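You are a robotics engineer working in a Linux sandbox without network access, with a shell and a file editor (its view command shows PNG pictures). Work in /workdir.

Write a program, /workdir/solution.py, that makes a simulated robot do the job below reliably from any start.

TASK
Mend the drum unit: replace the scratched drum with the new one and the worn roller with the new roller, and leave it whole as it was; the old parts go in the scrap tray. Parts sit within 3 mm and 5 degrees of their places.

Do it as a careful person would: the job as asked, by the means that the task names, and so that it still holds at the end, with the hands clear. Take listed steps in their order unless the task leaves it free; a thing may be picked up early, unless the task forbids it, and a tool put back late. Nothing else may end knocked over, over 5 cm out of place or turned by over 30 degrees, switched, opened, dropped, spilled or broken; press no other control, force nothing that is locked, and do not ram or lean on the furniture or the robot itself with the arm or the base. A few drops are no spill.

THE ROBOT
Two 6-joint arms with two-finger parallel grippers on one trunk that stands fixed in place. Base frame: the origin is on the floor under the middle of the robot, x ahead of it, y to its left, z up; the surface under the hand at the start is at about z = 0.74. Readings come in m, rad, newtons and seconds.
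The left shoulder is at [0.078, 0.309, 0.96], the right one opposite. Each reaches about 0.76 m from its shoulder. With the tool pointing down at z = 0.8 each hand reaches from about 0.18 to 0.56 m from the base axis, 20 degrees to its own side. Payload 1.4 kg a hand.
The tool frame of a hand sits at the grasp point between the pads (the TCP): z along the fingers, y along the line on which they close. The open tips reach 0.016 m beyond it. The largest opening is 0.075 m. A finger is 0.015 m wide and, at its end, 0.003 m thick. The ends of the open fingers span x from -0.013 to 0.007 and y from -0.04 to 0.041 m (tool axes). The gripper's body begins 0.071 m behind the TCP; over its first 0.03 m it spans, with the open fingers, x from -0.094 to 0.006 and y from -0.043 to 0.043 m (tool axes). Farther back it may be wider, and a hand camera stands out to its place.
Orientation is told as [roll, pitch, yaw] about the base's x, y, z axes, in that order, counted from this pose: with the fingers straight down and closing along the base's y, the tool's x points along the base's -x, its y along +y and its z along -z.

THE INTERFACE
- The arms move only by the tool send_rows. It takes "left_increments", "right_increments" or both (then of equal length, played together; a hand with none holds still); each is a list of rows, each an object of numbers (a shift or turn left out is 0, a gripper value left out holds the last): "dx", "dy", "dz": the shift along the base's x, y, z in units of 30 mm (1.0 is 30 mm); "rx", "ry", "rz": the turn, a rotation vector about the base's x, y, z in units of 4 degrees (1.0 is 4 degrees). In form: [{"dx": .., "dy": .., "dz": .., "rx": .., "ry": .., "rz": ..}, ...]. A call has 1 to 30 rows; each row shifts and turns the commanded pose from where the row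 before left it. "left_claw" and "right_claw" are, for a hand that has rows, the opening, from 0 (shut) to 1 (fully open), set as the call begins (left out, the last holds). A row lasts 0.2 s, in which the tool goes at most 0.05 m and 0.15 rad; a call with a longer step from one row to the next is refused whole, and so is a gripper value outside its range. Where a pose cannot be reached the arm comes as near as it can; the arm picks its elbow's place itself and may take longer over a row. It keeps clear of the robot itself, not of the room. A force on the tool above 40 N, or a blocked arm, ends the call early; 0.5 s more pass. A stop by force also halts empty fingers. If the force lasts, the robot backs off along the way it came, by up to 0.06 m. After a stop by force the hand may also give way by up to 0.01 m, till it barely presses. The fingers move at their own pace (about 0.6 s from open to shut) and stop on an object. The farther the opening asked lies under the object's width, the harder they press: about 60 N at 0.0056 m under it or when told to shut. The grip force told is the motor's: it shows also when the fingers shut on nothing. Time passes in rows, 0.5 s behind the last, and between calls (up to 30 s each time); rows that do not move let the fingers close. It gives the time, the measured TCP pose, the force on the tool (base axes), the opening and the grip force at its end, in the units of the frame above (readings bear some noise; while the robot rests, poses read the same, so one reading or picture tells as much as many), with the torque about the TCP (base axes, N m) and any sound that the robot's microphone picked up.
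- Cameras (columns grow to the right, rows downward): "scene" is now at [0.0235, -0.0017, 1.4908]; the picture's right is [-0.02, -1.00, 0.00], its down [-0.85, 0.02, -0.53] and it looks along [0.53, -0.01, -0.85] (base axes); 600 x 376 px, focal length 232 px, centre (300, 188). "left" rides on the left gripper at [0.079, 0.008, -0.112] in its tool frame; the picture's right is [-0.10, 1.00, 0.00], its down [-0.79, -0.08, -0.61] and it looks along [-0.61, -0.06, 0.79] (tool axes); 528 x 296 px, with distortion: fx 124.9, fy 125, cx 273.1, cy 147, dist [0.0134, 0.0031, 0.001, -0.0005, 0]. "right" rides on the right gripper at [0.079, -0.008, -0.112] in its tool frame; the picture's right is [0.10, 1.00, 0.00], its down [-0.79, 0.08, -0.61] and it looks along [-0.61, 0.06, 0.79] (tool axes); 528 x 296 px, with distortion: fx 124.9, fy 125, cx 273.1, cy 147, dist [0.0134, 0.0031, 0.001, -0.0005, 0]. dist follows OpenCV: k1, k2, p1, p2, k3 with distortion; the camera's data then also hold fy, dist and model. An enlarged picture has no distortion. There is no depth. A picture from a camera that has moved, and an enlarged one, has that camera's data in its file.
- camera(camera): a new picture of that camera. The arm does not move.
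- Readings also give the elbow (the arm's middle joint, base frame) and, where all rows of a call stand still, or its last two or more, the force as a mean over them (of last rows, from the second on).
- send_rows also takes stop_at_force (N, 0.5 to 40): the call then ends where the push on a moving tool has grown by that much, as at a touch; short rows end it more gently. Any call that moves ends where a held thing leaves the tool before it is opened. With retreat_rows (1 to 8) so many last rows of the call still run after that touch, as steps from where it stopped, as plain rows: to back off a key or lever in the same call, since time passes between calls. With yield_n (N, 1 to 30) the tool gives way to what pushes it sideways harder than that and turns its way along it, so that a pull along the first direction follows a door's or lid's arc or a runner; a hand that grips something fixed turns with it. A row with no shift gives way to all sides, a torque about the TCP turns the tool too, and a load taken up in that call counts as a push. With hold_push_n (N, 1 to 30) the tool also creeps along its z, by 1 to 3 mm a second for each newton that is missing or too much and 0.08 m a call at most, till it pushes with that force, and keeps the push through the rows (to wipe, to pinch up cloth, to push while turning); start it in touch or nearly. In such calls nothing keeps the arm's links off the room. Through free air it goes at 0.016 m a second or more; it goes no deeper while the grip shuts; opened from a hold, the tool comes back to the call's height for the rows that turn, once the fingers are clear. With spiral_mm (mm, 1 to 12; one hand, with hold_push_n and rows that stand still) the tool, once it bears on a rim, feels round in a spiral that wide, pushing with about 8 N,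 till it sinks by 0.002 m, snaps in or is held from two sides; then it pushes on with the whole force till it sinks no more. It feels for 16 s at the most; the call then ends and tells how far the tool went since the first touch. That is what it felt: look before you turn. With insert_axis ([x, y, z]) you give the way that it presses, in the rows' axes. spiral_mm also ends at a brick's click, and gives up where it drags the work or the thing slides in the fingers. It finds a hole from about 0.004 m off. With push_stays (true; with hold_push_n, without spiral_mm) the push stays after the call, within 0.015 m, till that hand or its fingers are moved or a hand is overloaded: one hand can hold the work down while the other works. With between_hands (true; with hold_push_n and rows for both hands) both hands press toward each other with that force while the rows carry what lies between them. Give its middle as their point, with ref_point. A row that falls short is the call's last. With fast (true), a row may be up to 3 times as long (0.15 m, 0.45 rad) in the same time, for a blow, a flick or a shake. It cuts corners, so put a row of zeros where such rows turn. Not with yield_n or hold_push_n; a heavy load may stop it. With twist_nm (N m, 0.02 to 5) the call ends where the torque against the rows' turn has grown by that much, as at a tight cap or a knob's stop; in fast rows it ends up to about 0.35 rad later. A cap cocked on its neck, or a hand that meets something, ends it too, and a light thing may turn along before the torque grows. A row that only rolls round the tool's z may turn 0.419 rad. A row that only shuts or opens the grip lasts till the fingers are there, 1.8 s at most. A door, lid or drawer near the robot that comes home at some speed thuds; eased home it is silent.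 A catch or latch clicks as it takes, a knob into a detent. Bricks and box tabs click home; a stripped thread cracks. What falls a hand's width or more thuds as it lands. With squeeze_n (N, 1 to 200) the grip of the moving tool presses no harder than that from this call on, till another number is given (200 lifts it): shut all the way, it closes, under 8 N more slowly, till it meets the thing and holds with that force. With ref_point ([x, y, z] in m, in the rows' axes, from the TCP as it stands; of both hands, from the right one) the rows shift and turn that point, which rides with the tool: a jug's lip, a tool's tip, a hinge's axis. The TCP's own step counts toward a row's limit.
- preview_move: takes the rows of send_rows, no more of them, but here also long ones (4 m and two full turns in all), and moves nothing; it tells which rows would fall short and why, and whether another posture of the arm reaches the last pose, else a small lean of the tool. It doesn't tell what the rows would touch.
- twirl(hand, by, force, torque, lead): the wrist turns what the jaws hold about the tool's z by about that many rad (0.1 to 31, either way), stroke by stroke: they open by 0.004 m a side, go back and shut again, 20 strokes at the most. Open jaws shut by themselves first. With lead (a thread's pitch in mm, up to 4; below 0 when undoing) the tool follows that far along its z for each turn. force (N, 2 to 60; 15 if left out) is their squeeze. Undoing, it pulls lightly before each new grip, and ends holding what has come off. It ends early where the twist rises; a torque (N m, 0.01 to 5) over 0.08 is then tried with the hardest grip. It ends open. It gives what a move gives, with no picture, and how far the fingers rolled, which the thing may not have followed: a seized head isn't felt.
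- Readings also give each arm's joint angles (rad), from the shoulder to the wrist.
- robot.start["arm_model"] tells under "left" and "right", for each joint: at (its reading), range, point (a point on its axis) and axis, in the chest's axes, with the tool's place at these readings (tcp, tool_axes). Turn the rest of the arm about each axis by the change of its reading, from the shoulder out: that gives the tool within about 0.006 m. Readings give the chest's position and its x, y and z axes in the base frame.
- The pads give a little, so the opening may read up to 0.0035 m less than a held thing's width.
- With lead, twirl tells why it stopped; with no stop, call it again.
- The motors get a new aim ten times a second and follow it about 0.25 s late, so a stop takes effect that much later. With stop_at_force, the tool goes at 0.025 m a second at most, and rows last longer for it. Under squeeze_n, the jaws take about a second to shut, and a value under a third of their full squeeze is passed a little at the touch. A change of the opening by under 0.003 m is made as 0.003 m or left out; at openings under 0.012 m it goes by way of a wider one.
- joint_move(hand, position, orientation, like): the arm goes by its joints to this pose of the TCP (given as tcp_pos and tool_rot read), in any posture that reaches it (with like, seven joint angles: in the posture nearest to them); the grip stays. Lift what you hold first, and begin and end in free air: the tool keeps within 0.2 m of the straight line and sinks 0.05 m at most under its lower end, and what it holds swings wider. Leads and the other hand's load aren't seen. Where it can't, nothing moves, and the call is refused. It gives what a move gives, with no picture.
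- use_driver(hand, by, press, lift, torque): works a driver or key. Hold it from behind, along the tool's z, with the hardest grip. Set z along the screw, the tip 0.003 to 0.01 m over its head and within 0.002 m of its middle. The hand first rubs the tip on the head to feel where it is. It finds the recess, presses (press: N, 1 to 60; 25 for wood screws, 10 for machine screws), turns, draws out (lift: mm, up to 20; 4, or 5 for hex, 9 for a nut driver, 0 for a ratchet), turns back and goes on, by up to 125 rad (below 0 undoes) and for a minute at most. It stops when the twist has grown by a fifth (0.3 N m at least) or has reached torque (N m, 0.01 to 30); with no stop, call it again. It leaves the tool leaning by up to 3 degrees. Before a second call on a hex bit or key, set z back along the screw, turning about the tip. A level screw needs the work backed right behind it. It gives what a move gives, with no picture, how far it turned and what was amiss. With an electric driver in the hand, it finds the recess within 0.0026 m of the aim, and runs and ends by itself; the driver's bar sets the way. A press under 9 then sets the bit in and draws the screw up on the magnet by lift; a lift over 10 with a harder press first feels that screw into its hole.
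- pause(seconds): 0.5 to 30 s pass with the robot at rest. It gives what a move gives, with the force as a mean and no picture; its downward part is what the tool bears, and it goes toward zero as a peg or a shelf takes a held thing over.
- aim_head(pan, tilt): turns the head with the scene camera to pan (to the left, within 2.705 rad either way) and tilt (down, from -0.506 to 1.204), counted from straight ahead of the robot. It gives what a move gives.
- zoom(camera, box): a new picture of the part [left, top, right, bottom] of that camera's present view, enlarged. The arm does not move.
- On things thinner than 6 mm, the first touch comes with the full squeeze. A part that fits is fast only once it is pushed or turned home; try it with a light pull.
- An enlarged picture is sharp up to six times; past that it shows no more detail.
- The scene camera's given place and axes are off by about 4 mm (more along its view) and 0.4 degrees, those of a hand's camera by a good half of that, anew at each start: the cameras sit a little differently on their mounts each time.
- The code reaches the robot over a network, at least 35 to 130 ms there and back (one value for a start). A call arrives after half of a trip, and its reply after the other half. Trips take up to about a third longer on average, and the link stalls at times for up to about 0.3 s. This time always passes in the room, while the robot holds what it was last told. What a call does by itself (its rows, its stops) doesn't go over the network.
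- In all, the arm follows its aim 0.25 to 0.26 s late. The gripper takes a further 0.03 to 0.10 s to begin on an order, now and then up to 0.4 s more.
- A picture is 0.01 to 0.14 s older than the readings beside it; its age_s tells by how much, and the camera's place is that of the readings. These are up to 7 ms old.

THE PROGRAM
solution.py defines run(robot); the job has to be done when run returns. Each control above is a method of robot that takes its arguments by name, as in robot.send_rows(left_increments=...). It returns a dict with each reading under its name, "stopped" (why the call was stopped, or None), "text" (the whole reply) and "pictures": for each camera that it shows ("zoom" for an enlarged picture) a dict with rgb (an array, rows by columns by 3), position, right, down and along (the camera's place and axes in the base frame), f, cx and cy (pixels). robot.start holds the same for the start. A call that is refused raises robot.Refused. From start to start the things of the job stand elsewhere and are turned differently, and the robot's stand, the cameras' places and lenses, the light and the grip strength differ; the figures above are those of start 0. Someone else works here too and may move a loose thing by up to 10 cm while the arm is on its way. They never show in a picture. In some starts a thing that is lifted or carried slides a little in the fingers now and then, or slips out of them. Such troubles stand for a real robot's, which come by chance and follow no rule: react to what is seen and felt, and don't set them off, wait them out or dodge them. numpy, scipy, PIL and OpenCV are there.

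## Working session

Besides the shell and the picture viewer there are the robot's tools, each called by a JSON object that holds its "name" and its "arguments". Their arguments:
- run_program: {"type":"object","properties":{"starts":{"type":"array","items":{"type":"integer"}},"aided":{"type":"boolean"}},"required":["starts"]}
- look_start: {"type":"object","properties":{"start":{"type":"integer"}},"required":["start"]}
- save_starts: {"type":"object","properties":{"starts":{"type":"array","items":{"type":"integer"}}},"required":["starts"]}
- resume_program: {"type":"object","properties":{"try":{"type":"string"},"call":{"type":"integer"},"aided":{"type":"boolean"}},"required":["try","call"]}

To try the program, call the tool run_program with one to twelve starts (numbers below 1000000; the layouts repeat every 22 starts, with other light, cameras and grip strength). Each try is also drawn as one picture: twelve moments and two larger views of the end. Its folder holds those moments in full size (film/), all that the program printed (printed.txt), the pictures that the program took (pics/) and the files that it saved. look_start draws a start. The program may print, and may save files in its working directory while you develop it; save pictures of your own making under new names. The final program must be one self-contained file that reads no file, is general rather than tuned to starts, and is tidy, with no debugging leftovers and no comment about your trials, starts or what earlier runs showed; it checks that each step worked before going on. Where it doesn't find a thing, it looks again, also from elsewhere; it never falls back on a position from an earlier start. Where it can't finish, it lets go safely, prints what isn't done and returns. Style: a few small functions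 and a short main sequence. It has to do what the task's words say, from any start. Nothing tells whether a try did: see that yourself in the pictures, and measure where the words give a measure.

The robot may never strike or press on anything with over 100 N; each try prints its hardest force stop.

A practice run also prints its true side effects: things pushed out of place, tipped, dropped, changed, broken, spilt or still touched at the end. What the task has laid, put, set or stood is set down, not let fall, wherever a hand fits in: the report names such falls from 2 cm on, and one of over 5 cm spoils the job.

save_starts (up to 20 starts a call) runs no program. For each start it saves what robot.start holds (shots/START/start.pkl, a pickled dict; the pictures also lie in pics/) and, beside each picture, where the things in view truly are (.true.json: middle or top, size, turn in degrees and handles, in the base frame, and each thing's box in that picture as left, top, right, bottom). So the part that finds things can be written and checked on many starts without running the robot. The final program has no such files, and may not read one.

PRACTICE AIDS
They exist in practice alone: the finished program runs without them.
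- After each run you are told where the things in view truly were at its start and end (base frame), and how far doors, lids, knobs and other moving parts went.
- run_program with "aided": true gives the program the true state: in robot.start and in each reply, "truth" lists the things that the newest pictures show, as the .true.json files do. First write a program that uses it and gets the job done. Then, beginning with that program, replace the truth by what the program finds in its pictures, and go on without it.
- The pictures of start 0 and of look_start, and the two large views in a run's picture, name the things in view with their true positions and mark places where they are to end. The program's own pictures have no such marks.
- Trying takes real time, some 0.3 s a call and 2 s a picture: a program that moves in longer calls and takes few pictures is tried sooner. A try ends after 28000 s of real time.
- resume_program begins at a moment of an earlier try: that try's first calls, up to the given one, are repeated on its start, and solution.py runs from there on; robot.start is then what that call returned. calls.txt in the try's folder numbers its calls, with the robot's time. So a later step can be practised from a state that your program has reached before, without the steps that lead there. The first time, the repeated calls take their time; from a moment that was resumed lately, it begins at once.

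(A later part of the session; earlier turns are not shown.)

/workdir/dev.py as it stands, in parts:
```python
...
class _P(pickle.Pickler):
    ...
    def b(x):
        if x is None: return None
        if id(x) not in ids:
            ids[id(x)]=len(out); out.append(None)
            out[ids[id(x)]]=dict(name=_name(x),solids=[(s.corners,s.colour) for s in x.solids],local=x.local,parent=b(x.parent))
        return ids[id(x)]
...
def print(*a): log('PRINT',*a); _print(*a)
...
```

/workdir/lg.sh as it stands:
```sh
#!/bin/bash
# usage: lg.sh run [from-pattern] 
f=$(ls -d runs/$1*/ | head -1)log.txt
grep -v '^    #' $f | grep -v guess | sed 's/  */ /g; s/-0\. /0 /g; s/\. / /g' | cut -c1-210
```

View /workdir/runs/039_start11/film.png

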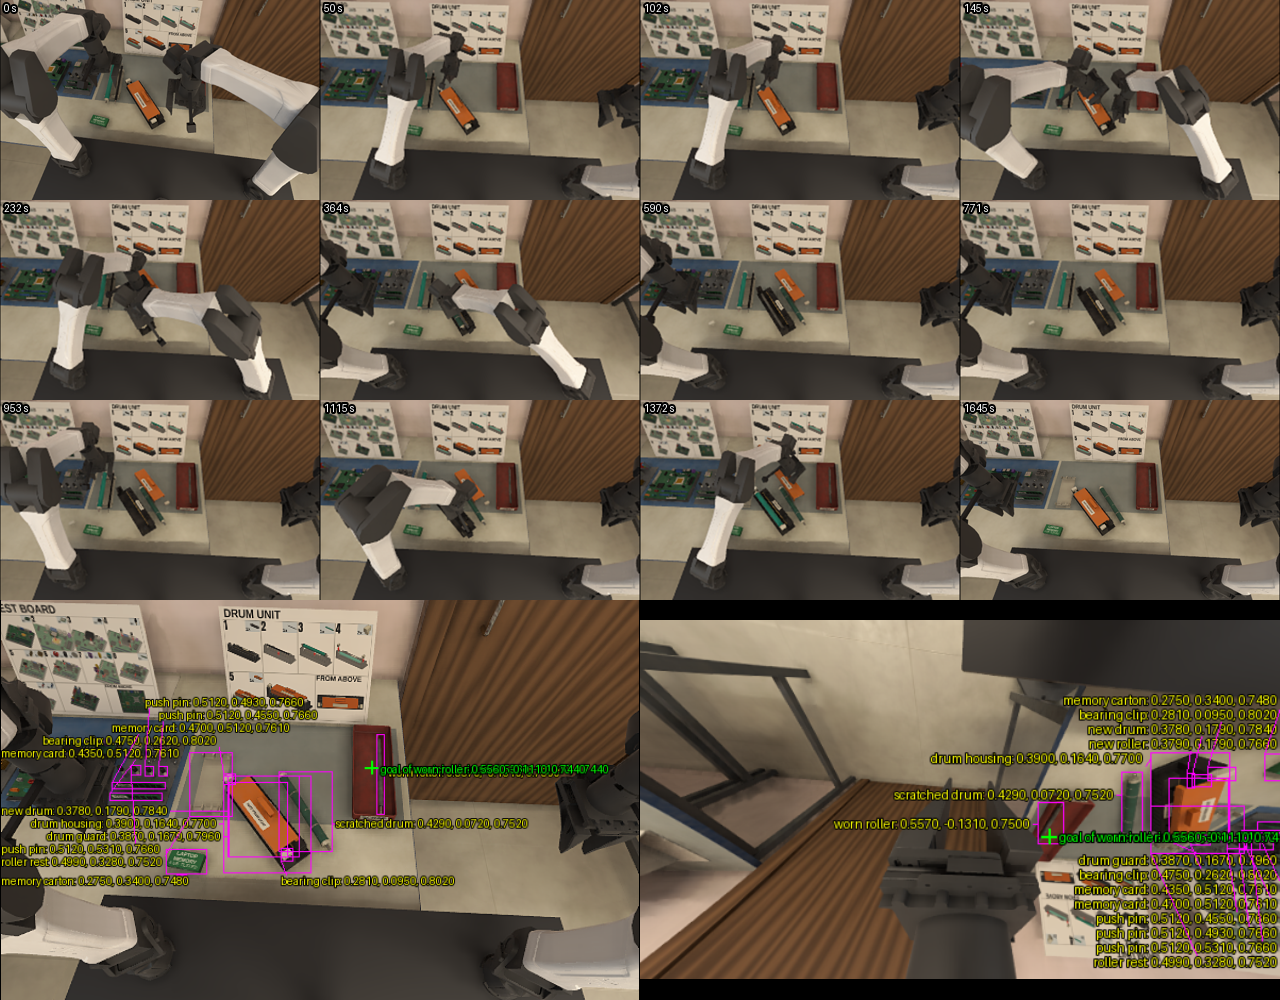

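```bash
cd /workdir; cat tile.py | head -20; python3 - <<'E'
import cv2,numpy as np
d='runs/039_start11/'
ims=[cv2.imread(d+f) for f in ('f631.jpg','f637.jpg')]
print([i.shape for i in ims])
ims=[cv2.resize(i,(1056,int(i.shape[0]*1056/i.shape[1]))) for i in ims]
cv2.imwrite('t.png',np.vstack(ims))
E
./lg.sh 039_start11 | awk '/bring new roller/{f=1} f' | head -90
```

```text
import sys,cv2,numpy as np
def tile(files,out,cols=2,scale=1.0,gamma=1.0):
    ims=[]
    for f in files:
        im=cv2.imread(f) if isinstance(f,str) else f
        if gamma!=1: im=(255*(im/255.)**gamma).astype(np.uint8)
        if scale!=1: im=cv2.resize(im,None,fx=scale,fy=scale,interpolation=cv2.INTER_CUBIC if scale>1 else cv2.INTER_AREA)
        if isinstance(f,str): cv2.putText(im,f.split('/')[-1][:-4],(3,14),0,0.5,(0,255,255),1)
        ims.append(im)
    rows=[ims[i:i+cols] for i in range(0,len(ims),cols)]
    W=max(sum(i.shape[1] for i in r) for r in rows); H=sum(max(i.shape[0] for i in r) for r in rows)
    m=np.zeros((H,W,3),np.uint8); y=0
    for r in rows:
        x=0
        for i in r: m[y:y+i.shape[0],x:x+i.shape[1]]=i; x+=i.shape[1]
        y+=max(i.shape[0] for i in r)
    cv2.imwrite(out,m)
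if __name__=='__main__':
    tile(sys.argv[5:],sys.argv[1],int(sys.argv[2]),float(sys.argv[3]),float(sys.argv[4]))
[(296, 528, 3), (376, 600, 3)]
bring new roller #505
 f766 #506 v1 H94 | H[0 0 0 0 0 0] | at [389.8 147.7 740 -143.9] H-true[-4.1 -3.5 0 0.1]
 f767 #507 v1 H96 | H[0 0 0 0 0 0] | at [389.8 147.7 740 -143.9] H-true[-4.1 -3.5 0 0.1]
 f768 #508 v1 nr59 | nr[1.1 0.3 0.4 0 0 0.1] | at [476.5 562.8 746.8 90.1] nr-true[-26.5 265.8 -11.2 -4.9]
 f769 #508 v1 nr46 | nr[1.2 0 0.1 0 0 0.7] | at [476.9 560.1 746.5 88.7] nr-true[-26.1 263.1 -11.5 -6.3]
 f770 #508 v1 nr40 | nr[2.2 0.9 1.2 0 0 2] | at [476.1 561.1 747.6 90.1] nr-true[-26.9 264.1 -10.4 -4.9]
take left new roller #509
 f771 #512 v1 nr15 | nr[0.5 1.7 -0.9 0 0 -0.2] hand[0 -0.1 -0.1 0 0 0] | at [474.8 563.3 746 90] nr-true[-28.2 266.3 -12 -5]
 f772 #512 v1 nr37 | nr[-0.4 -0.8 1.4 0 0 -0.1] hand[0 0.1 0.2 0 0 0] | at [474.6 554 748.2 90] nr-true[-28.4 257 -9.8 -5]
 f773 #512 v1 nr31 | nr[-0.6 0.8 2.3 0 -0.1 0.7] hand[0 0 0.3 0 0.1 0] | at [473 553.8 749.1 90.9] nr-true[-30 256.8 -8.9 -4.1]
PRINT new roller: the new roller is not where it was
 f774 #515 v1 H94 | H[0 0 0 0 0 0] | at [389.8 147.7 740 -143.9] H-true[-4.1 -3.5 0 0.1]
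 f775 #516 v1 H96 | H[0 0 0 0 0 0] | at [389.8 147.7 740 -143.9] H-true[-4.1 -3.5 0 0.1]
 f776 #517 v1 nr45 | nr[1 0.2 0.5 0 0 0] | at [476.3 563.8 747.3 90.1] nr-true[-26.7 266.8 -10.7 -4.9]
 f777 #517 v1 nr47 | nr[0.4 0.4 0.9 0 0 0.8] | at [476.1 560.4 747.7 89] nr-true[-26.9 263.4 -10.3 -6]
 f778 #517 v1 nr50 | nr[1.2 0.2 0.3 0 0 2] | at [476.4 561.2 747.1 90.1] nr-true[-26.6 264.2 -10.9 -4.9]
take left new roller #518
 f779 #521 v1 nr20 | nr[-1.2 2.2 2.8 0 0 0] hand[0 -0.1 0.4 0 0 0] | at [474.2 560 749.9 90.1] nr-true[-28.8 263 -8.1 -4.9]
 f780 #521 v1 nr31 | nr[0 -0.5 -1 0 0 -0.3] hand[0 0 -0.1 0 0 0] | at [471.3 569.6 746.2 91.8] nr-true[-31.7 272.6 -11.8 -3.2]
 f781 #521 v1 nr36 | nr[0.1 0.6 -1.5 0 0 -0.5] hand[0 0 -0.2 0 0 0] | at [470.2 569.7 745.6 91.6] nr-true[-32.8 272.7 -12.4 -3.4]
PRINT new roller: the new roller is not where it was
 f782 #524 v1 H96 | H[0 0 0 0 0 0] | at [389.8 147.7 740 -143.9] H-true[-4.1 -3.5 0 0.1]
 f783 #525 v1 H95 | H[0 0 0 0 0 0] | at [389.8 147.7 740 -143.9] H-true[-4.1 -3.5 0 0.1]
 f784 #526 v1 nr43 | nr[0.9 0.1 0.1 0 0 0] | at [476.3 562.1 747.3 90.1] nr-true[-26.7 265.1 -10.7 -4.9]
 f785 #526 v1 nr45 | nr[0.8 0.2 0.5 0 0 0.5] | at [476.2 559.2 747.7 88.6] nr-true[-26.8 262.2 -10.3 -6.4]
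 f786 #526 v1 nr46 | nr[1.8 1 1.5 0 0 2] | at [475.5 560.2 748.6 90.1] nr-true[-27.5 263.2 -9.4 -4.9]
take left new roller #527
 f787 #530 v1 nr32 | nr[-0.7 0.9 2.2 0 0 -0.1] hand[0 -0.1 0.3 0 0 0] | at [474.6 559.5 750.8 89.9] nr-true[-28.4 262.5 -7.2 -5.1]
 f788 #530 v1 nr41 | nr[-0.8 0.7 -0.3 0 -0.2 0.6] hand[-0.1 0 0 0 0.2 0] | at [471.9 553.8 748.3 88.7] nr-true[-31.1 256.8 -9.7 -6.3]
 f789 #530 v1 nr47 | nr[-0.9 0.9 2.1 0 -0.3 1.2] hand[0 -0.1 0.3 0 0.3 0] | at [471.7 553.7 750.7 89.3] nr-true[-31.3 256.7 -7.3 -5.7]
 f790 #533 v2 nr15 | nr[0.5 -1 -1.1 0 0 0.6] hand[0 0.1 -0.2 0 0 0] | at [472.7 554.2 749.6 89.9] nr-true[-30.3 257.2 -8.4 -5.1]
 f791 #533 v2 nr28 | nr[-0.1 0.3 1 0 0 0.5] hand[0 0 0.1 0 0 0] | at [479.8 550.7 751.7 83.8] nr-true[-23.2 253.7 -6.3 -11.2]
 f792 #533 v2 nr30 | nr[-0.1 2.2 -0.2 0 0 2.2] hand[0 -0.1 0 0 0 0] | at [478 551 750.5 85.6] nr-true[-25 254 -7.5 -9.4]
PRINT new roller: the new roller is lost from sight
 f793 #536 v1 H94 | H[0 0 0 0 0 0] | at [389.8 147.7 740 -143.9] H-true[-4.1 -3.5 0 0.1]
 f794 #537 v1 H95 | H[0 0 0 0 0 0] | at [389.8 147.7 740 -143.9] H-true[-4.1 -3.5 0 0.1]
 f795 #538 v1 nr65 | nr[3.5 -0.4 3.4 0 0 0.9] | at [472.2 557.2 754.1 90.3] nr-true[-30.8 260.2 -3.9 -4.7]
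 f796 #538 v1 nr70 | nr[-0.4 0.8 0.7 0 0 0.9] | at [473.8 558.9 751.4 90.3] nr-true[-29.2 261.9 -6.6 -4.7]
 f797 #538 v1 nr70 | nr[-0.4 0.8 0.7 0 0 0.9] | at [473.8 558.9 751.4 90.3] nr-true[-29.2 261.9 -6.6 -4.7]
take left new roller #539
 f798 #542 v1 nr28 | nr[-1.4 0.4 3.1 0 0 0.4] hand[0 0 0.4 0 0 0] | at [473.5 557.5 754.4 90.7] nr-true[-29.5 260.5 -3.6 -4.3]
 f799 #542 v1 nr31 | nr[-0.3 -0.8 -2.1 0 0 -0.4] hand[-0.1 0 -0.3 0 0 0] | at [471.8 569.9 749.2 91.9] nr-true[-31.2 272.9 -8.8 -3.1]
 f800 #542 v1 nr34 | nr[-0.3 -0.7 -2.4 0 0 -0.5] hand[-0.1 0 -0.3 0 0 0] | at [471.7 569.9 749 91.8] nr-true[-31.3 272.9 -9 -3.2]
PRINT new roller: the new roller is not where it was
 f801 #545 v1 H96 | H[0 0 0 0 0 0] | at [389.8 147.7 740 -143.9] H-true[-4.1 -3.5 0 0.1]
 f802 #546 v1 H94 | H[0 0 0 0 0 0] | at [389.8 147.7 740 -143.9] H-true[-4.1 -3.5 0 0.1]
 f803 #547 v1 nr60 | nr[1.4 0.8 1.3 0 0 0] | at [473 560.3 752.6 90.3] nr-true[-30 263.3 -5.4 -4.7]
 f804 #547 v1 nr34 | nr[1.2 0.5 0.9 0 0 1.1] | at [473.4 557.3 752.3 89.4] nr-true[-29.6 260.3 -5.7 -5.6]
 f805 #547 v1 nr53 | nr[2.3 0.6 0.8 0 0 2] | at [473.4 558.5 752.1 90.3] nr-true[-29.6 261.5 -5.9 -4.7]
take left new roller #548
 f806 #551 v1 nr26 | nr[-0.7 0.8 3.2 0 0.1 -0.1] hand[0 0 0.4 0 -0.1 0] | at [472.3 559.6 755.8 90.2] nr-true[-30.7 262.6 -2.2 -4.8]
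 f807 #551 v1 nr43 | nr[-0.2 0.3 -0.4 0 0 0] hand[0 0 -0.1 0 0 0] | at [472.7 568.5 752.2 90.3] nr-true[-30.3 271.5 -5.8 -4.7]
 f808 #551 v1 nr43 | nr[-0.3 0.5 -0.5 0 0 0.1] hand[0 0 -0.1 0 0 0] | at [472.5 568.4 752.1 90.4] nr-true[-30.5 271.4 -5.9 -4.6]
PRINT new roller: the new roller is not where it was
 f809 #554 v1 H94 | H[0 0 0 0 0 0] | at [389.8 147.7 740 -143.9] H-true[-4.1 -3.5 0 0.1]
 f810 #555 v1 H95 | H[0 0 0 0 0 0] | at [389.8 147.7 740 -143.9] H-true[-4.1 -3.5 0 0.1]
 f811 #556 v1 nr66 | nr[0.2 0.2 0.3 0 0 0] | at [472.8 560.5 752.9 90.3] nr-true[-30.2 263.5 -5.1 -4.7]
 f812 #556 v1 nr54 | nr[0.4 0.1 0 0 0 0] | at [473 557.9 752.7 90.3] nr-true[-30 260.9 -5.3 -4.7]
 f813 #556 v1 nr68 | nr[2.3 0.6 0.8 0 0 0] | at [472.5 559.8 753.5 90.3] nr-true[-30.5 262.8 -4.5 -4.7]
take left new roller #557
 f814 #560 v1 nr37 | nr[0 -0.9 1.5 0 0 0.4] hand[0 0.1 0.2 0 0 0] | at [473.4 559.8 755 90.8] nr-true[-29.6 262.8 -3 -4.2]
 f815 #560 v1 nr23 | nr[-0.6 0.5 2.5 0 -0.1 -0.2] hand[0 0 0.4 0 0.1 0] | at [472 553.5 756 92.1] nr-true[-31 256.5 -2 -2.9]
 f816 #560 v1 nr36 | nr[-0.2 -0.5 3.5 0 0.1 -1.1] hand[0.1 0 0.5 0 0 0] | at [473 553.9 757 91.2] nr-true[-30 256.9 -1 -3.8]
PRINT new roller: the new roller is not where it was
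 f817 #563 v1 H94 | H[0 0 0 0 0 0] | at [389.8 147.7 740 -143.9] H-true[-4.1 -3.5 0 0.1]
 f818 #564 v1 H94 | H[0 0 0 0 0 0] | at [389.8 147.7 740 -143.9] H-true[-4.1 -3.5 0 0.1]
 f819 #565 v1 nr50 | nr[0.3 0.3 0.5 0 0 0] | at [472.2 560.1 754 90.3] nr-true[-30.8 263.1 -4 -4.7]
 f820 #565 v1 nr56 | nr[0.6 0.2 0.4 0 0 0] | at [472.3 557.6 753.9 90.3] nr-true[-30.7 260.6 -4.1 -4.7]
 f821 #565 v1 nr56 | nr[0.6 0.3 0.4 0 0 0] | at [472.2 557.6 753.9 90.3] nr-true[-30.8 260.6 -4.1 -4.7]
take left new roller #566
 f822 #569 v1 nr34 | nr[-2.3 0.3 5.2 0 -0.1 -0.2] hand[0 0 0.7 0 0.1 0] | at [472 555.3 759 90.1] nr-true[-31 258.3 1 -4.9]
 f823 #569 v1 nr24 | nr[-0.3 0.5 -1.6 0 0 0.3] hand[-0.1 0 -0.2 0 0 0] | at [449.4 551.7 752.3 80.6] nr-true[-53.6 254.7 -5.7 -14.4]
 f824 #569 v1 nr24 | nr[-0.4 0.8 -2.8 0 0 0.2] hand[-0.1 -0.1 -0.4 0 0 0] | at [449.1 551.6 751 80.5] nr-true[-53.9 254.6 -7 -14.5]
PRINT new roller: the new roller is not where it was
 f825 #572 v1 H94 | H[0 0 0 0 0 0] | at [389.8 147.7 740 -143.9] H-true[-4.1 -3.5 0 0.1]
 f826 #573 v1 H95 | H[0 0 0 0 0 0] | at [389.8 147.7 740 -143.9] H-true[-4.1 -3.5 0 0.1]
 f827 #574 v1 nr53 | nr[1 0.1 0 0 0 0] | at [472.2 558.6 753.9 90.3] nr-true[-30.8 261.6 -4.1 -4.7]
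 f828 #574 v1 nr45 | nr[1.3 0 0 0 0 1] | at [472.4 556.1 753.8 89.3] nr-true[-30.6 259.1 -4.2 -5.7]
 f829 #574 v1 nr30 | nr[1.6 0.9 1.4 0 0 2] | at [471.4 556.4 755.3 90.3] nr-true[-31.6 259.4 -2.7 -4.7]
take left new roller #575
 f830 #578 v1 nr45 | nr[-0.4 0.3 2.8 0 -0.1 -0.3] hand[0 0 0.4 0 0.1 0] | at [471.9 558.2 756.7 90] nr-true[-31.1 261.2 -1.3 -5]
 f831 #578 v1 nr35 | nr[-0.4 1 -0.3 0 -0.3 0.9] hand[0 -0.1 0 0 0.3 0] | at [474.1 552.8 753.6 87.2] nr-true[-28.9 255.8 -4.4 -7.8]
 f832 #578 v1 nr29 | nr[-1.1 1.6 2 0 0 2.1] hand[0 -0.1 0.3 0 0 0] | at [473.4 552.1 755.9 88.4] nr-true[-29.6 255.1 -2.1 -6.6]
 f833 #581 v2 nr34 | nr[1 -0.3 -5.9 0 0 0] hand[-0.1 0 -0.8 0 0 0] | at [472.2 559.3 750.8 90] nr-true[-30.8 262.3 -7.2 -5]
 f834 #581 v2 nr21 | nr[-0.3 1 -0.6 0 0 0.7] hand[0 -0.1 -0.1 0 0 0] | at [442.9 530.1 756.1 82.8] nr-true[-60.1 233.1 -1.9 -12.2]
 f835 #581 v2 nr33 | nr[0 2.9 1 0 0 2.7] hand[0 -0.2 0.1 0 0 0] | at [441.1 530.7 757.7 84.7] nr-true[-61.9 233.7 -0.3 -10.3]
PRINT new roller: the new roller is lost from sight
 f836 #584 v1 H95 | H[0 0 0 0 0 0] | at [389.8 147.7 740 -143.9] H-true[-4.1 -3.5 0 0.1]
 f837 #585 v1 H96 | H[0 0 0 0 0 0] | at [389.8 147.7 740 -143.9] H-true[-4.1 -3.5 0 0.1]
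 f838 #586 v1 nr57 | nr[0.1 1.6 0.3 0 0 0.3] | at [470.3 558.3 757 90.4] nr-true[-32.7 261.3 -1 -4.6]
```

View /workdir/t.png

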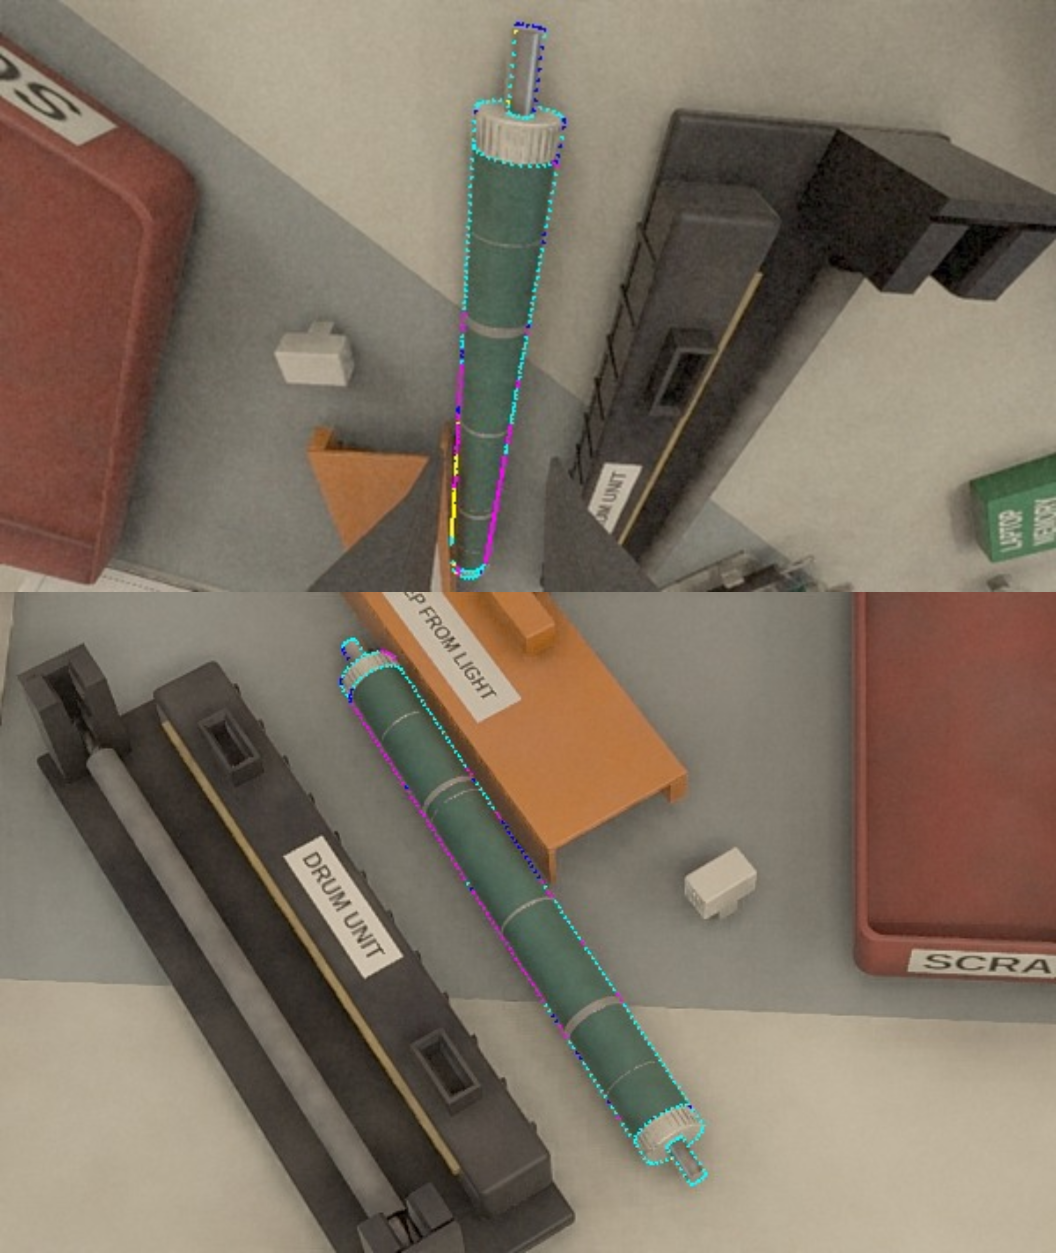

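```bash
cd /workdir; ./lg.sh 039_start11 | head -30; ./lg.sh 039_start11 | awk '/bring new roller/{f=1} f' | tail -n +90 | grep -vE '^ f' | head -60; python3 tile.py t.png 2 1 1 runs/039_start11/s00[3-6].jpg runs/039_start11/f768.jpg  runs/039_start11/f771.jpg
```

```text
 search housing None #5 [[378, 136, 39], [746, 34, 87], [432, 198, 72], [772, 184, 87]]
 truth [('drum housing', [0.397, 0.139, 0.77], -141.0, 0)]
 s001 housing [378 136 39.] ev 277 m 0.73 [ 390.3 134 740 0 0 -141.3] h 0 err [-6.5 -5.2 0 -0.3] 3s
 f003 #7 v1 H92 G95 c86 c82 od39 wr0 | H[-2.9 1 0 0 0 0] cam[0 -4.8 -8.4 0.3 -0.1 0] | at [393.2 135 740 -141.3] H-true[-3.6 -4.1 0 -0.3]
 search scrap tray None #8 [[573, -121, 0], [403, 138, 33], [781, -70, 27], [297, 126, 171]]
 truth []
 s002 scrap tray [ 573 -121 0.] ev 124 m 0.90 [ 551.3 -117 740 0 0 0 ] h 0 err None 2s
 f006 #10 v1 tray91 | tray[0.8 -0.1 0 0 0 0] | at [552.1 -117.2 740 0]
 search new drum None #11 [[507, 342, 6], [552, 353, 18], [595, -195, 0], [694, -196, 177]]
 truth [('new drum', [0.499, 0.342, 0.764], 5.0, 0)]
 s003 new drum [507 342 6.] ev 119 m 0.91 [496 338.8 762.6 0 0 4.9] h 11 err [-3 -3.2 -1.4 -0.1] 2s
 f009 #13 v1 nd91 | nd[-0.7 -0.5 1.3 0 -0.1 0.1] | at [495.4 338.2 763.9 4.9] nd-true[-3.6 -3.8 -0.1 -0.1]
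 search new roller None #14 [[503, 298, 6], [389, 181, 42], [442, 118, 39], [464, 532, 102]]
 truth [('new roller', [0.503, 0.297, 0.758], 5.0, 0)]
 s004 new roller [503 298 6.] ev 37 m 0.53 [500.1 292.2 756.9 0 0 3.8] h 11 err [-2.9 -4.8 -1.1 -1.2] 1s
 s005 new roller [389 181 42.] ev 39 m 0.40 [391.3 175.7 746.2 0 0 38.7] h 0 err [-111.7 -121.3 -11.8 33.7] 1s
 s006 new roller [442 118 39.] ev 3 m 0.40 [409.4 102.8 757.5 0 0 38.3] h 11 err [ -93.6 -194.2 -0.5 33.3] 1s
 s007 new roller [464 532 102.] ev 40 m 0.48 [476.4 560.5 746 0 0 90.2] h 0 err [-26.6 263.5 -12 -4.8] 1s
 f018 #19 v1 nr67 | nr[0.7 0.2 1.4 0 0 0] | at [476.2 561.2 747.4 90.1] nr-true[-26.8 264.2 -10.6 -4.9]
 f019 #19 v1 nr67 | nr[1.1 2.4 0.4 0 0 1.9] | at [476.9 561.7 746.4 90.1] nr-true[-26.1 264.7 -11.6 -4.9]
 f020 #19 v1 nr67 | nr[1.1 2.4 0.4 0 0 1.9] | at [476.8 561.7 746.4 90.1] nr-true[-26.2 264.7 -11.6 -4.9]
 f021 #21 v1 tip51 tip79 | cam[-0.6 -2.6 -3.8 0 0 0] | at [269.6 156.8 858.3 179.8]
 f022 #25 v1 tip54 tip81 | cam[1.4 -2.2 -2.6 0 0 0] | at [268 39.7 858.1 -179.8]
bring guard #28
 f023 #29 v1 H92 G95 c82 c82 od54 wr0 | H[0 0 0 0 0 0] | at [393.3 135 740 -141.3] H-true[-3.6 -4.2 0 -0.3]
 f024 #30 v1 H92 G95 c82 c82 od51 wr0 | H[0 0 0 0 0 0] | at [393.3 135 740 -141.3] H-true[-3.6 -4.2 0 -0.3]
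 f025 #31 v1 G96 | G[0 -0.1 0.3 -0.1 -0.4 -0.1] | at [400.4 126.1 809.3 -141.4] G-true[-3.6 -3.5 -0.1 -0.4]
 misfit [0 0.2 0.9] [ 0 -0.1 0.3 -0.1 -0.4 -0.1]
hold_down left #33
 f026 #37 v1 H92 G94 c62 c82 od46 wr0 | H[-0.1 0 0 0 0 0] | at [393.3 135.1 740 -141.3] H-true[-3.6 -4.1 0 -0.3]
take left new roller #587
PRINT new roller: the new roller is not where it was
take left new roller #596
PRINT new roller: the new roller is not where it was
 search new roller None #606 [[470, 555, 90], [507, 298, 6], [616, -162, 177], [438, 190, 42], [501, 249, 48], [424, 137, 39], [382, 131, 63], [346, 159, 39], [453, 178, 6], [503, 298, 6], [586, -162, 3], [392,
 truth [('new roller', [0.503, 0.297, 0.758], 5.0, 0)]
 s021 new roller [470 555 90.] ev 61 m 0.66 askew [474.9 541.9 772.1 0 13.1 81.9] h 0 err [-28.1 244.9 14.1 -13.1] 6s
 s022 new roller [507 298 6.] ev 114 m 0.87 [499.1 293.3 758.3 0 0 5 ] h 12 err [-3.9 -3.7 0.3 0 ] 8s
look_round new roller #609
 search new roller left #614 [[507, 298, 5], [433, 168, 36], [505, 296, 6], [599, -59, 177], [807, 70, 120]]
 truth [('new roller', [0.503, 0.297, 0.758], 5.0, 0)]
 s023 new roller [507 298 5.] ev 116 m 0.91 [499.5 293.1 758.6 0 0 5 ] h 13 err [-3.5 -3.9 0.6 0 ] 23s
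take left new roller #620
 grip [-38.6 0 12 0 -10 0 ] 12
line_up left new roller #637
 misfit [2.4 0.3 3 ] [ 2.4 0.1 -1.8 -0.8 0.6 0.1]
 misfit [1.2 0.2 1.5] [ 1.2 -0.1 -1.5 -0.2 0 -0.1]
 misfit [1.3 0.6 0.5] [ 1.3 0.3 0 -0.2 -0.2 -0.1]
 misfit [0.8 1.5 1.2] [ 0.8 -0.9 -1.1 0.8 0 0.3]
sink left new roller #659
 misfit [0.9 1.9 9.1] [-0.7 -1.2 3.2 -1 3.1 -0.4]
line_up left new roller #665
 misfit [0.6 1.2 1.7] [ 0.6 -1 -1.5 1.2 0.1 0.1]
sink left new roller #671
 misfit [0.1 2.2 7.5] [0 -2 3.5 -0.4 2.1 -0.1]
sink left new roller #674
 misfit [ 1.7 2.4 23.7] [ 1.7 -2.3 20.6 -0.6 1.6 0 ]
line_up left new roller #680
 misfit [0.4 1 4.8] [-0.4 -0.8 -2.1 0.7 1.4 0.1]
 misfit [0.2 1.5 2.3] [-0.2 0.4 -1.5 0.6 0.4 0.6]
sink left new roller #689
 misfit [1.9 0.6 6.2] [-1.9 -0.5 5 -0.5 0.6 0 ]
sink left new roller #692
 misfit [ 0.9 1.4 25.7] [-0.9 -1 23.2 -0.7 1.2 -0.2]
PRINT new roller: the new roller catches on the housing
line_up left new roller #707
 misfit [1.3 2.9 1.5] [ 1.3 -1.6 -1 0.2 -0.3 -0.7]
 misfit [0.4 1.1 1.7] [ 0.4 -0.8 -0.4 -0.1 0.7 -0.1]
sink left new roller #719
 misfit [1.8 2.6 3.3] [ 1.8 -1.5 2.1 -0.4 0.6 -0.6]
sink left new roller #722
 misfit [ 3.4 3.4 25 ] [ 3.4 -1.9 23.6 -0.1 -0.7 -0.7]
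line_up left new roller #728
 misfit [0.3 0.6 1.9] [ 0.3 -0.5 -0.6 -0.3 0.7 0 ]
sink left new roller #734
 misfit [0.5 2.8 3 ] [ 0.5 -1.6 2.2 -0.1 0.5 -0.6]
sink left new roller #737
 misfit [ 1.6 3.9 26.5] [ 1.6 -2.1 24.8 0.2 -0.9 -0.9]
line_up left new roller #743
 misfit [0.8 2.2 1.3] [ 0.8 -1 0.2 -0.5 0.6 -0.6]
 misfit [0.3 1.1 2.5] [ 0.3 -1 -1.2 -0.1 0.7 0 ]
sink left new roller #755
 misfit [1.5 3.7 3.4] [ 1.5 -1.9 1.3 -0.1 1 -0.9]
sink left new roller #758
 misfit [ 2.3 4.1 25.3] [ 2.3 -2.2 25.3 0.2 0 -1 ]
PRINT new roller: the new roller catches on the housing
line_up left new roller #775
 misfit [1.3 2.5 3 ] [-1.3 1.9 -0.7 -0.2 1.1 0.3]
 misfit [3.3 0.9 5.5] [-3.2 0.7 -2.1 -0.5 1.7 0.1]
 misfit [1.3 0.7 2 ] [ 1.3 0 -0.4 -0.4 0.9 0.3]
```

View /workdir/t.png

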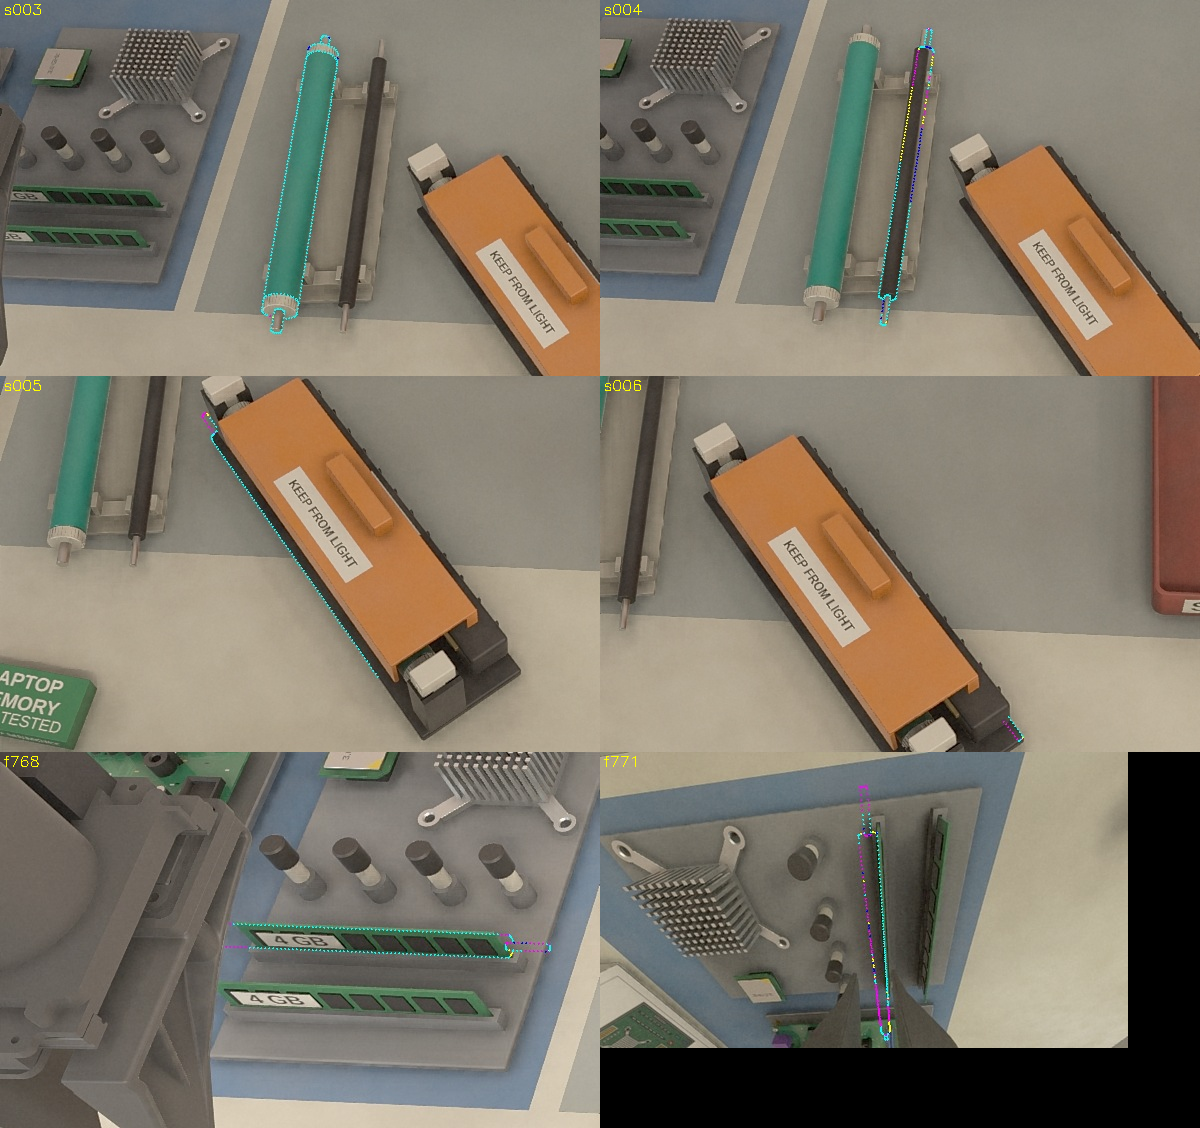

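```bash
cd /workdir; awk '/^line_up left new roller #728/{f=1} /^line_up left new roller #743/{f=0} f' runs/039_start11/log.txt | sed 's/  */ /g' | cut -c1-230;  ./lg.sh 039_start11 | awk '/line_up left new roller #775/{f=1} f' | grep -vE '^ f' | head -20
```

```text
line_up left new roller #728
 #729 l t 1059.8 p [333.6 136.4 821.6] [ 2.2 -22.9 37.5] F [0.2 1. 1.1] g 10.5 59 ['stops so far: 5, the hardest at 47 N']
 #730 l t 1060.7 p [333.3 136.7 820.5] [ 2.3 -23.1 37.6] F [ 0.4 -0.7 0.3] g 10.5 59 ['stops so far: 5, the hardest at 47 N']
 #731 l t 1061.7 p [333.5 137.2 820.2] [ 2.3 -23.2 37.7] F [ 1.2 -1. -0.1] g 10.5 59 ['stops so far: 5, the hardest at 47 N']
 f1011 #733 v1 H69 | H[0 -0.2 0 0 0 0.1] | at [381 155.8 740 -139.1] H-true[-3.8 -3.4 0 -0.1]
 f1012 #733 v1 H69 | H[0 -0.2 0 0 0 0.1] | at [381 155.8 740 -139.1] H-true[-3.8 -3.4 0 -0.1]
 f1013 #733 v1 H69 | H[0 -0.2 0 0 0 0.1] | at [381 155.8 740 -139.1] H-true[-3.8 -3.4 0 -0.1]
 f1014 #734 v3 H95 nr58 | hand[-0.7 -0.1 0.2 0.2 0 -0.1] H[0.1 0 0 0 0 0] nr[-0.3 0.2 -0.6 0 0.6 0.1] | at [381 155.8 740 -139.1] H-true[-3.8 -3.4 0 -0.1] nr-true[3.1 0.9 4.9 -0.1]
 misfit [0.3 0.6 1.9] [ 0.3 -0.5 -0.6 -0.3 0.7 0. ]
sink left new roller #734
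 #735 l t 1065.3 p [333.9 137.4 803.1] [ 2.6 -23.6 37.4] F [-0.1 1.1 5.7] g 10.5 58 ['stops so far: 5, the hardest at 47 N']
 f1015 #737 v1 H67 | H[0 -0.6 0 0 0 0.2] | at [380.6 156.3 740 -138.9] H-true[-3.2 -3.9 0 0.1]
 f1016 #737 v1 H67 | H[0 -0.6 0 0 0 0.2] | at [380.6 156.3 740 -138.9] H-true[-3.2 -3.9 0 0.1]
 f1017 #737 v1 H67 | H[0 -0.6 0 0 0 0.2] | at [380.6 156.3 740 -138.9] H-true[-3.2 -3.9 0 0.1]
 f1018 #737 v2 H91 nr67 | hand[-0.2 0.3 -0.4 -0.1 -0.1 -0.1] H[0 0 0 0 0 0] nr[-0.5 -0.6 -0.1 -0.1 0.3 -0.4] | at [380.6 156.2 740 -138.8] H-true[-3.3 -4 0 0.2] nr-true[2.5 -0.3 4.7 -0.5]
 misfit [0.5 2.8 3. ] [ 0.5 -1.6 2.2 -0.1 0.5 -0.6]
sink left new roller #737
 #738 l t 1069.2 p [334.1 139.2 801.3] [ 3.2 -25. 37. ] F [-1.1 -1.2 8. ] g 10.5 59 ['stops so far: 6, the hardest at 47 N', 'stopped in row 8 (left hand): the force on the tool passed its limit at 47 N (the readings are from afte
 f1019 #740 v1 H67 | H[-0.6 -0.2 0 0 0 -0.1] | at [380.9 156.8 740 -139] H-true[-4 -3.4 0 0]
 f1020 #740 v1 H67 | H[-0.6 -0.2 0 0 0 -0.1] | at [380.9 156.8 740 -139] H-true[-4 -3.4 0 0]
 f1021 #740 v1 H67 | H[-0.6 -0.2 0 0 0 -0.1] | at [380.9 156.8 740 -139] H-true[-4 -3.4 0 0]
 f1022 #740 v2 H90 nr63 | hand[0.3 -1.1 -0.8 0.2 -0.1 0.2] H[-0.1 0 0 0 0 0] nr[0.7 -0.2 0.3 -0.1 0.2 0.1] | at [380.9 156.8 740 -138.9] H-true[-3.9 -3.4 0 0.1] nr-true[4 -0.4 6.8 -0.9]
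 misfit [ 1.6 3.9 26.5] [ 1.6 -2.1 24.8 0.2 -0.9 -0.9]
 #741 l t 1073.7 p [329.2 141.1 845.5] [ 4.1 -24.2 36.6] F [-0.8 -0.5 -2. ] g 10.5 59 ['stops so far: 6, the hardest at 47 N']
 f1023 #743 v1 H65 | H[1 -2 0 0 0 0.8] | at [378.9 157.7 740 -138.1] H-true[-3 -3.5 0 -0.1]
 f1024 #743 v1 H65 | H[-1.8 -2 0 0 0 0.8] | at [378.8 157.7 740 -138.1] H-true[-3 -3.5 0 -0.1]
 f1025 #743 v1 H65 | H[-1.8 -2 0 0 0 0.8] | at [378.8 157.7 740 -138.1] H-true[-3 -3.5 0 -0.1]
 f1026 #743 v2 H91 nr42 | hand[1.5 0.8 0.7 -0.5 0 -0.1] H[0 -0.1 0 0 0 0.1] nr[-1 0.8 0.3 -0.1 1.7 0.4] | at [378.8 157.7 740 -138] H-true[-3.1 -3.5 0 0] nr-true[2 -0.3 6.6 -0.2]
line_up left new roller #775
 misfit [1.3 2.5 3 ] [-1.3 1.9 -0.7 -0.2 1.1 0.3]
 misfit [3.3 0.9 5.5] [-3.2 0.7 -2.1 -0.5 1.7 0.1]
 misfit [1.3 0.7 2 ] [ 1.3 0 -0.4 -0.4 0.9 0.3]
 misfit [0.5 0.2 0.9] [-0.5 0.2 -0.2 -0.3 0.4 0 ]
sink left new roller #800
 misfit [0.3 1.1 0.3] [ 0.3 0.6 0 0 0.1 0.2]
sink left new roller #803
 misfit [ 0.5 4.3 10 ] [ 0.4 -1.6 5.9 0.6 -2.1 -1.3]
line_up left new roller #809
 misfit [0.2 0.9 0.5] [-0.2 0.4 -0.1 -0.1 0.2 0.2]
sink left new roller #819
 misfit [0.2 0.8 0.7] [-0.2 0.2 0.4 0 0.2 0.3]
sink left new roller #822
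 misfit [0.5 3.7 8.4] [ 0.5 -1.8 4.6 0.3 -2 -1 ]
line_up left new roller #828
 misfit [1.4 0.5 1.4] [-1.4 -0.4 0.5 0 0.4 -0.1]
 misfit [1.1 0.3 0.7] [ 1.1 0 -0.5 -0.1 0.1 0.1]
 misfit [0.8 0.4 0.7] [ 0.8 -0.2 0.5 -0.2 0.1 0.1]
sink left new roller #849
```

```bash
cd /workdir; python3 - <<'E'
import cv2,numpy as np
d='runs/039_start11/'
a=cv2.imread(d+'f1014.jpg'); b=cv2.imread(d+'f1022.jpg'); print(a.shape,b.shape)
r1=np.hstack([a[:296,:528],a[:296,1128:]]); 
r1=cv2.resize(r1,None,fx=1.4,fy=1.4,interpolation=cv2.INTER_CUBIC)
r2=cv2.resize(b,(r1.shape[1],int(b.shape[0]*r1.shape[1]/b.shape[1])),interpolation=cv2.INTER_CUBIC)
cv2.imwrite('t.png',np.vstack([r1,r2]))
E
awk '/^take left new roller #620/{f=1} /^sink left new roller #671/{f=0} f' runs/039_start11/log.txt | sed 's/  */ /g; s/\[.stops so far[^]]*\]//' | cut -c1-230
```

```text
(376, 1656, 3) (376, 1128, 3)
take left new roller #620
 #621 l t 959.3 p [465. 291.7 848.8] [ 2. -10.7 1.8] F [ 4. -0.3 0.2] g 24.1 0 
 #622 l t 960.0 p [466. 293.6 824.4] [ 2.2 -11. 2.4] F [ 4.2 -0.6 0. ] g 24.1 0 
 f959 #623 v1 nr64 | nr[-1.2 1 2.9 0 0.2 0.4] hand[0 -0.1 0.4 0 -0.2 0] | at [497.9 294.2 761.1 5.3] nr-true[-5.1 -2.8 3.1 0.3]
 f960 #623 v1 nr50 | nr[0.2 -3.6 -1.3 0 0 -1.4] hand[0 0.2 -0.2 0 0 0] | at [499.4 295.3 756.9 5.5] nr-true[-3.6 -1.7 -1.1 0.5]
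 f961 #623 v1 nr70 | nr[-0.7 -4.1 1.2 0 0 -1.7] hand[0 0.3 0.2 0 0 0] | at [498.5 294.6 759.3 5.2] nr-true[-4.5 -2.4 1.3 0.2]
 #624 l t 961.6 p [466. 293.5 785.9] [ 2.5 -10.6 2.6] F [-0.2 0.1 2.4] g 24.1 0 
 f962 #626 v2 nr76 | nr[-1.6 -1.1 -1.1 0 0.2 -0.4] hand[-0.1 0.1 -0.1 0 -0.2 0] | at [497 293.4 758.2 4.8] nr-true[-6 -3.6 0.2 -0.2]
 #627 l t 962.8 p [463.1 293.8 773.6] [ 2.6 -10.5 2.3] F [-0.1 -0.1 1.7] g 24.1 0 
 #628 l t 963.8 p [462.8 293. 773.8] [ 2.2 -10.5 2.1] F [ 0.6 0.2 -0.2] g 24.1 0 
 #629 l t 964.7 p [464.2 292.7 774.3] [ 2.2 -10.6 2. ] F [-2.1 0.2 -1.8] g 24.1 0 
 #630 l t 965.7 p [464.1 292.7 771.1] [ 2.2 -10.5 2. ] F [-0.1 -0.1 1.3] g 24.1 0 
 #631 l t 966.7 p [464.3 292.8 770.7] [ 2.3 -10.1 2.1] F [-3.2 0.4 -0.2] g 10.5 59 
 #632 l t 969.0 p [463.1 292.2 788.6] [ 2.3 -10.1 2. ] F [ 0.3 0.2 -1.8] g 10.5 59 
 grip [-38.6 0. 12. 0. -10. 0. ] 12
 #633 l t 970.2 p [463. 292.3 851.1] [ 2.3 -10.1 2. ] F [-0.4 0. -2.6] g 10.5 59 
 #634 l t 974.1 p [353.9 141.8 851.3] [ 1.1 -11.3 33.2] F [ 3.3 -1.4 -1. ] g 10.5 59 
 #635 l t 974.9 p [354.4 141. 840. ] [ 0.9 -11.4 33.2] F [ 2.1 -0.7 0.6] g 10.5 59 
 f963 #637 v1 H89 | H[-0.1 0.1 0 0 0 0] | at [389.9 147.7 740 -144] H-true[-3.9 -3.5 0 0]
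 f964 #637 v2 H77 nr42 | hand[-1.6 -1.5 1.5 -1.1 -0.6 0.1] H[0 0 0 0 0 0] nr[0.1 -1.2 -0.9 -0.1 0.1 -0.2] | at [389.9 147.7 740 -144] H-true[-3.9 -3.5 0 0] nr-true[-4.9 -6.5 -0.7 -0.4]
line_up left new roller #637
 #638 l t 976.6 p [351.6 143.1 821.7] [ 0.2 -11.5 33.9] F [-0.8 -0.6 1. ] g 10.5 59 
 #639 l t 977.5 p [351.2 142.3 820.8] [ 0.1 -10.9 34. ] F [-2.1 0.8 0.2] g 10.5 59 
 f965 #641 v1 H92 | H[0 0 0 0 0 0] | at [389.9 147.7 740 -143.9] H-true[-4 -3.5 0 0.1]
 f966 #642 v3 H96 nr69 | hand[-2.4 0.2 0.6 0.5 0.3 0.2] H[0 0 0 0 0 0] nr[0.1 0.3 -0.8 -0.4 0.3 0.2] | at [389.9 147.7 740 -143.9] H-true[-3.9 -3.5 0 0.1] nr-true[-3.4 -4.5 -2.3 -0.8]
 misfit [2.4 0.3 3. ] [ 2.4 0.1 -1.8 -0.8 0.6 0.1]
 #643 l t 979.5 p [350.4 140.6 821.6] [ 0.7 -11.2 33.8] F [-4.4 3.3 -0.4] g 10.5 59 
 #644 l t 980.5 p [348.8 139.9 822.1] [ 0.8 -11.5 33.5] F [ 2.1 -1.9 -1. ] g 10.5 59 
 #645 l t 981.5 p [349.1 140.4 822.2] [ 0.8 -11.6 33.6] F [ 0.5 -0.4 -1.4] g 10.5 59 
 f967 #647 v1 H91 | H[0 0 0 0 0 0] | at [389.9 147.7 740 -143.9] H-true[-4 -3.5 0 0.1]
 f968 #648 v3 H96 nr73 | hand[-1.2 0.2 0.6 -0.3 0.6 -0.1] H[0 0 0 0 0 0] nr[0.3 -0.2 -0.6 -0.4 -0.4 -0.1] | at [389.9 147.7 740 -143.9] H-true[-3.9 -3.5 0 0.1] nr-true[-2.3 -4.3 -4 0]
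 misfit [1.2 0.2 1.5] [ 1.2 -0.1 -1.5 -0.2 0. -0.1]
 #649 l t 983.5 p [348.9 140.1 824.5] [ 1.1 -11.6 33.9] F [-0.8 0.5 0.1] g 10.5 59 
 #650 l t 984.4 p [347.9 140.3 823.8] [ 1.1 -11.6 33.9] F [0.5 0.8 0.5] g 10.5 59 
 #651 l t 985.4 p [348.3 140.2 823.9] [ 1.2 -11.6 33.4] F [-2.1 1.8 -0.2] g 10.5 59 
 #652 l t 986.4 p [348.4 140.1 823.9] [ 1.2 -11.6 33.4] F [-1.2 1.2 -0.3] g 10.5 59 
 f969 #654 v1 H92 | H[0 0 0 0 0 0] | at [389.9 147.7 740 -143.9] H-true[-4 -3.5 0 0.1]
 f970 #655 v3 H77 nr62 | hand[-0.6 0.1 0.3 0.1 0 -0.1] H[0 0 0 0 0 0] nr[0.2 0.1 -0.2 -0.4 -0.2 0] | at [389.9 147.7 740 -143.9] H-true[-3.9 -3.5 0 0.1] nr-true[-2.4 -3.9 -3.5 -0.1]
 misfit [1.3 0.6 0.5] [ 1.3 0.3 -0. -0.2 -0.2 -0.1]
 #656 l t 988.2 p [347.7 139. 823.8] [ 1.1 -11.6 33.8] F [ 0.9 -0.4 -0.7] g 10.5 59 
 f971 #658 v1 H92 | H[0 0 0 0 0 0] | at [389.9 147.7 740 -143.9] H-true[-4 -3.5 0 0.1]
 f972 #659 v3 H92 nr67 | hand[-0.5 -1.4 0.6 -1 0.2 0.2] H[0 0 0 0 0 0] nr[0.1 0.1 -0.3 0.1 0 0] | at [389.9 147.8 740 -144] H-true[-3.9 -3.4 0 0] nr-true[-1.1 -4.1 -4.6 -0.7]
 misfit [0.8 1.5 1.2] [ 0.8 -0.9 -1.1 0.8 -0. 0.3]
sink left new roller #659
 #660 l t 991.2 p [345.8 137.8 808.2] [ 0.1 -11. 33.5] F [0.4 0.7 6.2] g 10.5 59 
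 f973 #662 v1 H92 | H[0.2 0 0 0 0 0] | at [389.8 147.7 740 -143.9] H-true[-3.1 -3.5 0 0.1]
 f974 #662 v2 H96 nr69 | hand[-0.5 0.7 -0.8 0.8 0.3 -0.2] H[0 0 0 0 0 0] nr[0.5 -0.3 0.6 0 2.2 -0.1] | at [389.8 147.7 740 -143.9] H-true[-3 -3.5 0 0.1] nr-true[-0.3 -3.3 -1.3 -0.3]
 misfit [0.9 1.9 9.1] [-0.7 -1.2 3.2 -1. 3.1 -0.4]
 #663 l t 994.1 p [344.7 138.5 828.6] [ 0.3 -10.9 33.4] F [ 0.8 -0.1 -1.8] g 10.5 59 
 f975 #665 v1 H91 | H[0.1 -0.1 0 0 0 0] | at [389.7 147.7 740 -143.9] H-true[-3.1 -3.5 0 0.1]
 f976 #665 v2 H95 nr49 | hand[0.6 0 0.8 0 0.2 0.2] H[0 0 0 0 0 0] nr[0.4 0 -0.8 0 -0.3 0.1] | at [389.7 147.7 740 -143.9] H-true[-3.2 -3.5 0 0.1] nr-true[-0.5 -2.8 -1.9 -0.4]
line_up left new roller #665
 #666 l t 995.9 p [345.8 138. 825.1] [ 1. -14.2 33.8] F [0.5 0.7 0.5] g 10.5 59 
 #667 l t 996.9 p [346.1 138.9 824.1] [ 1.1 -14.1 34.1] F [-0.8 1.1 0.2] g 10.5 59 
 #668 l t 997.8 p [345.5 138.2 824.3] [ 1.2 -14.1 33.9] F [ 0.7 -0.3 -0.3] g 10.5 59 
 f977 #670 v1 H92 | H[0 0 0 0 0 0] | at [389.7 147.7 740 -143.9] H-true[-3.1 -3.5 0 0.1]
 f978 #671 v3 H92 nr71 | hand[-0.1 -1.5 0.4 -1.1 0.1 0.4] H[0 0 0 0 0 0] nr[0.2 0.3 -1.2 -0.1 0.2 0.2] | at [389.7 147.7 740 -143.9] H-true[-3.1 -3.5 0 0.1] nr-true[0.6 -3.4 -4 -0.8]
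 misfit [0.6 1.2 1.7] [ 0.6 -1. -1.5 1.2 0.1 0.1]
```

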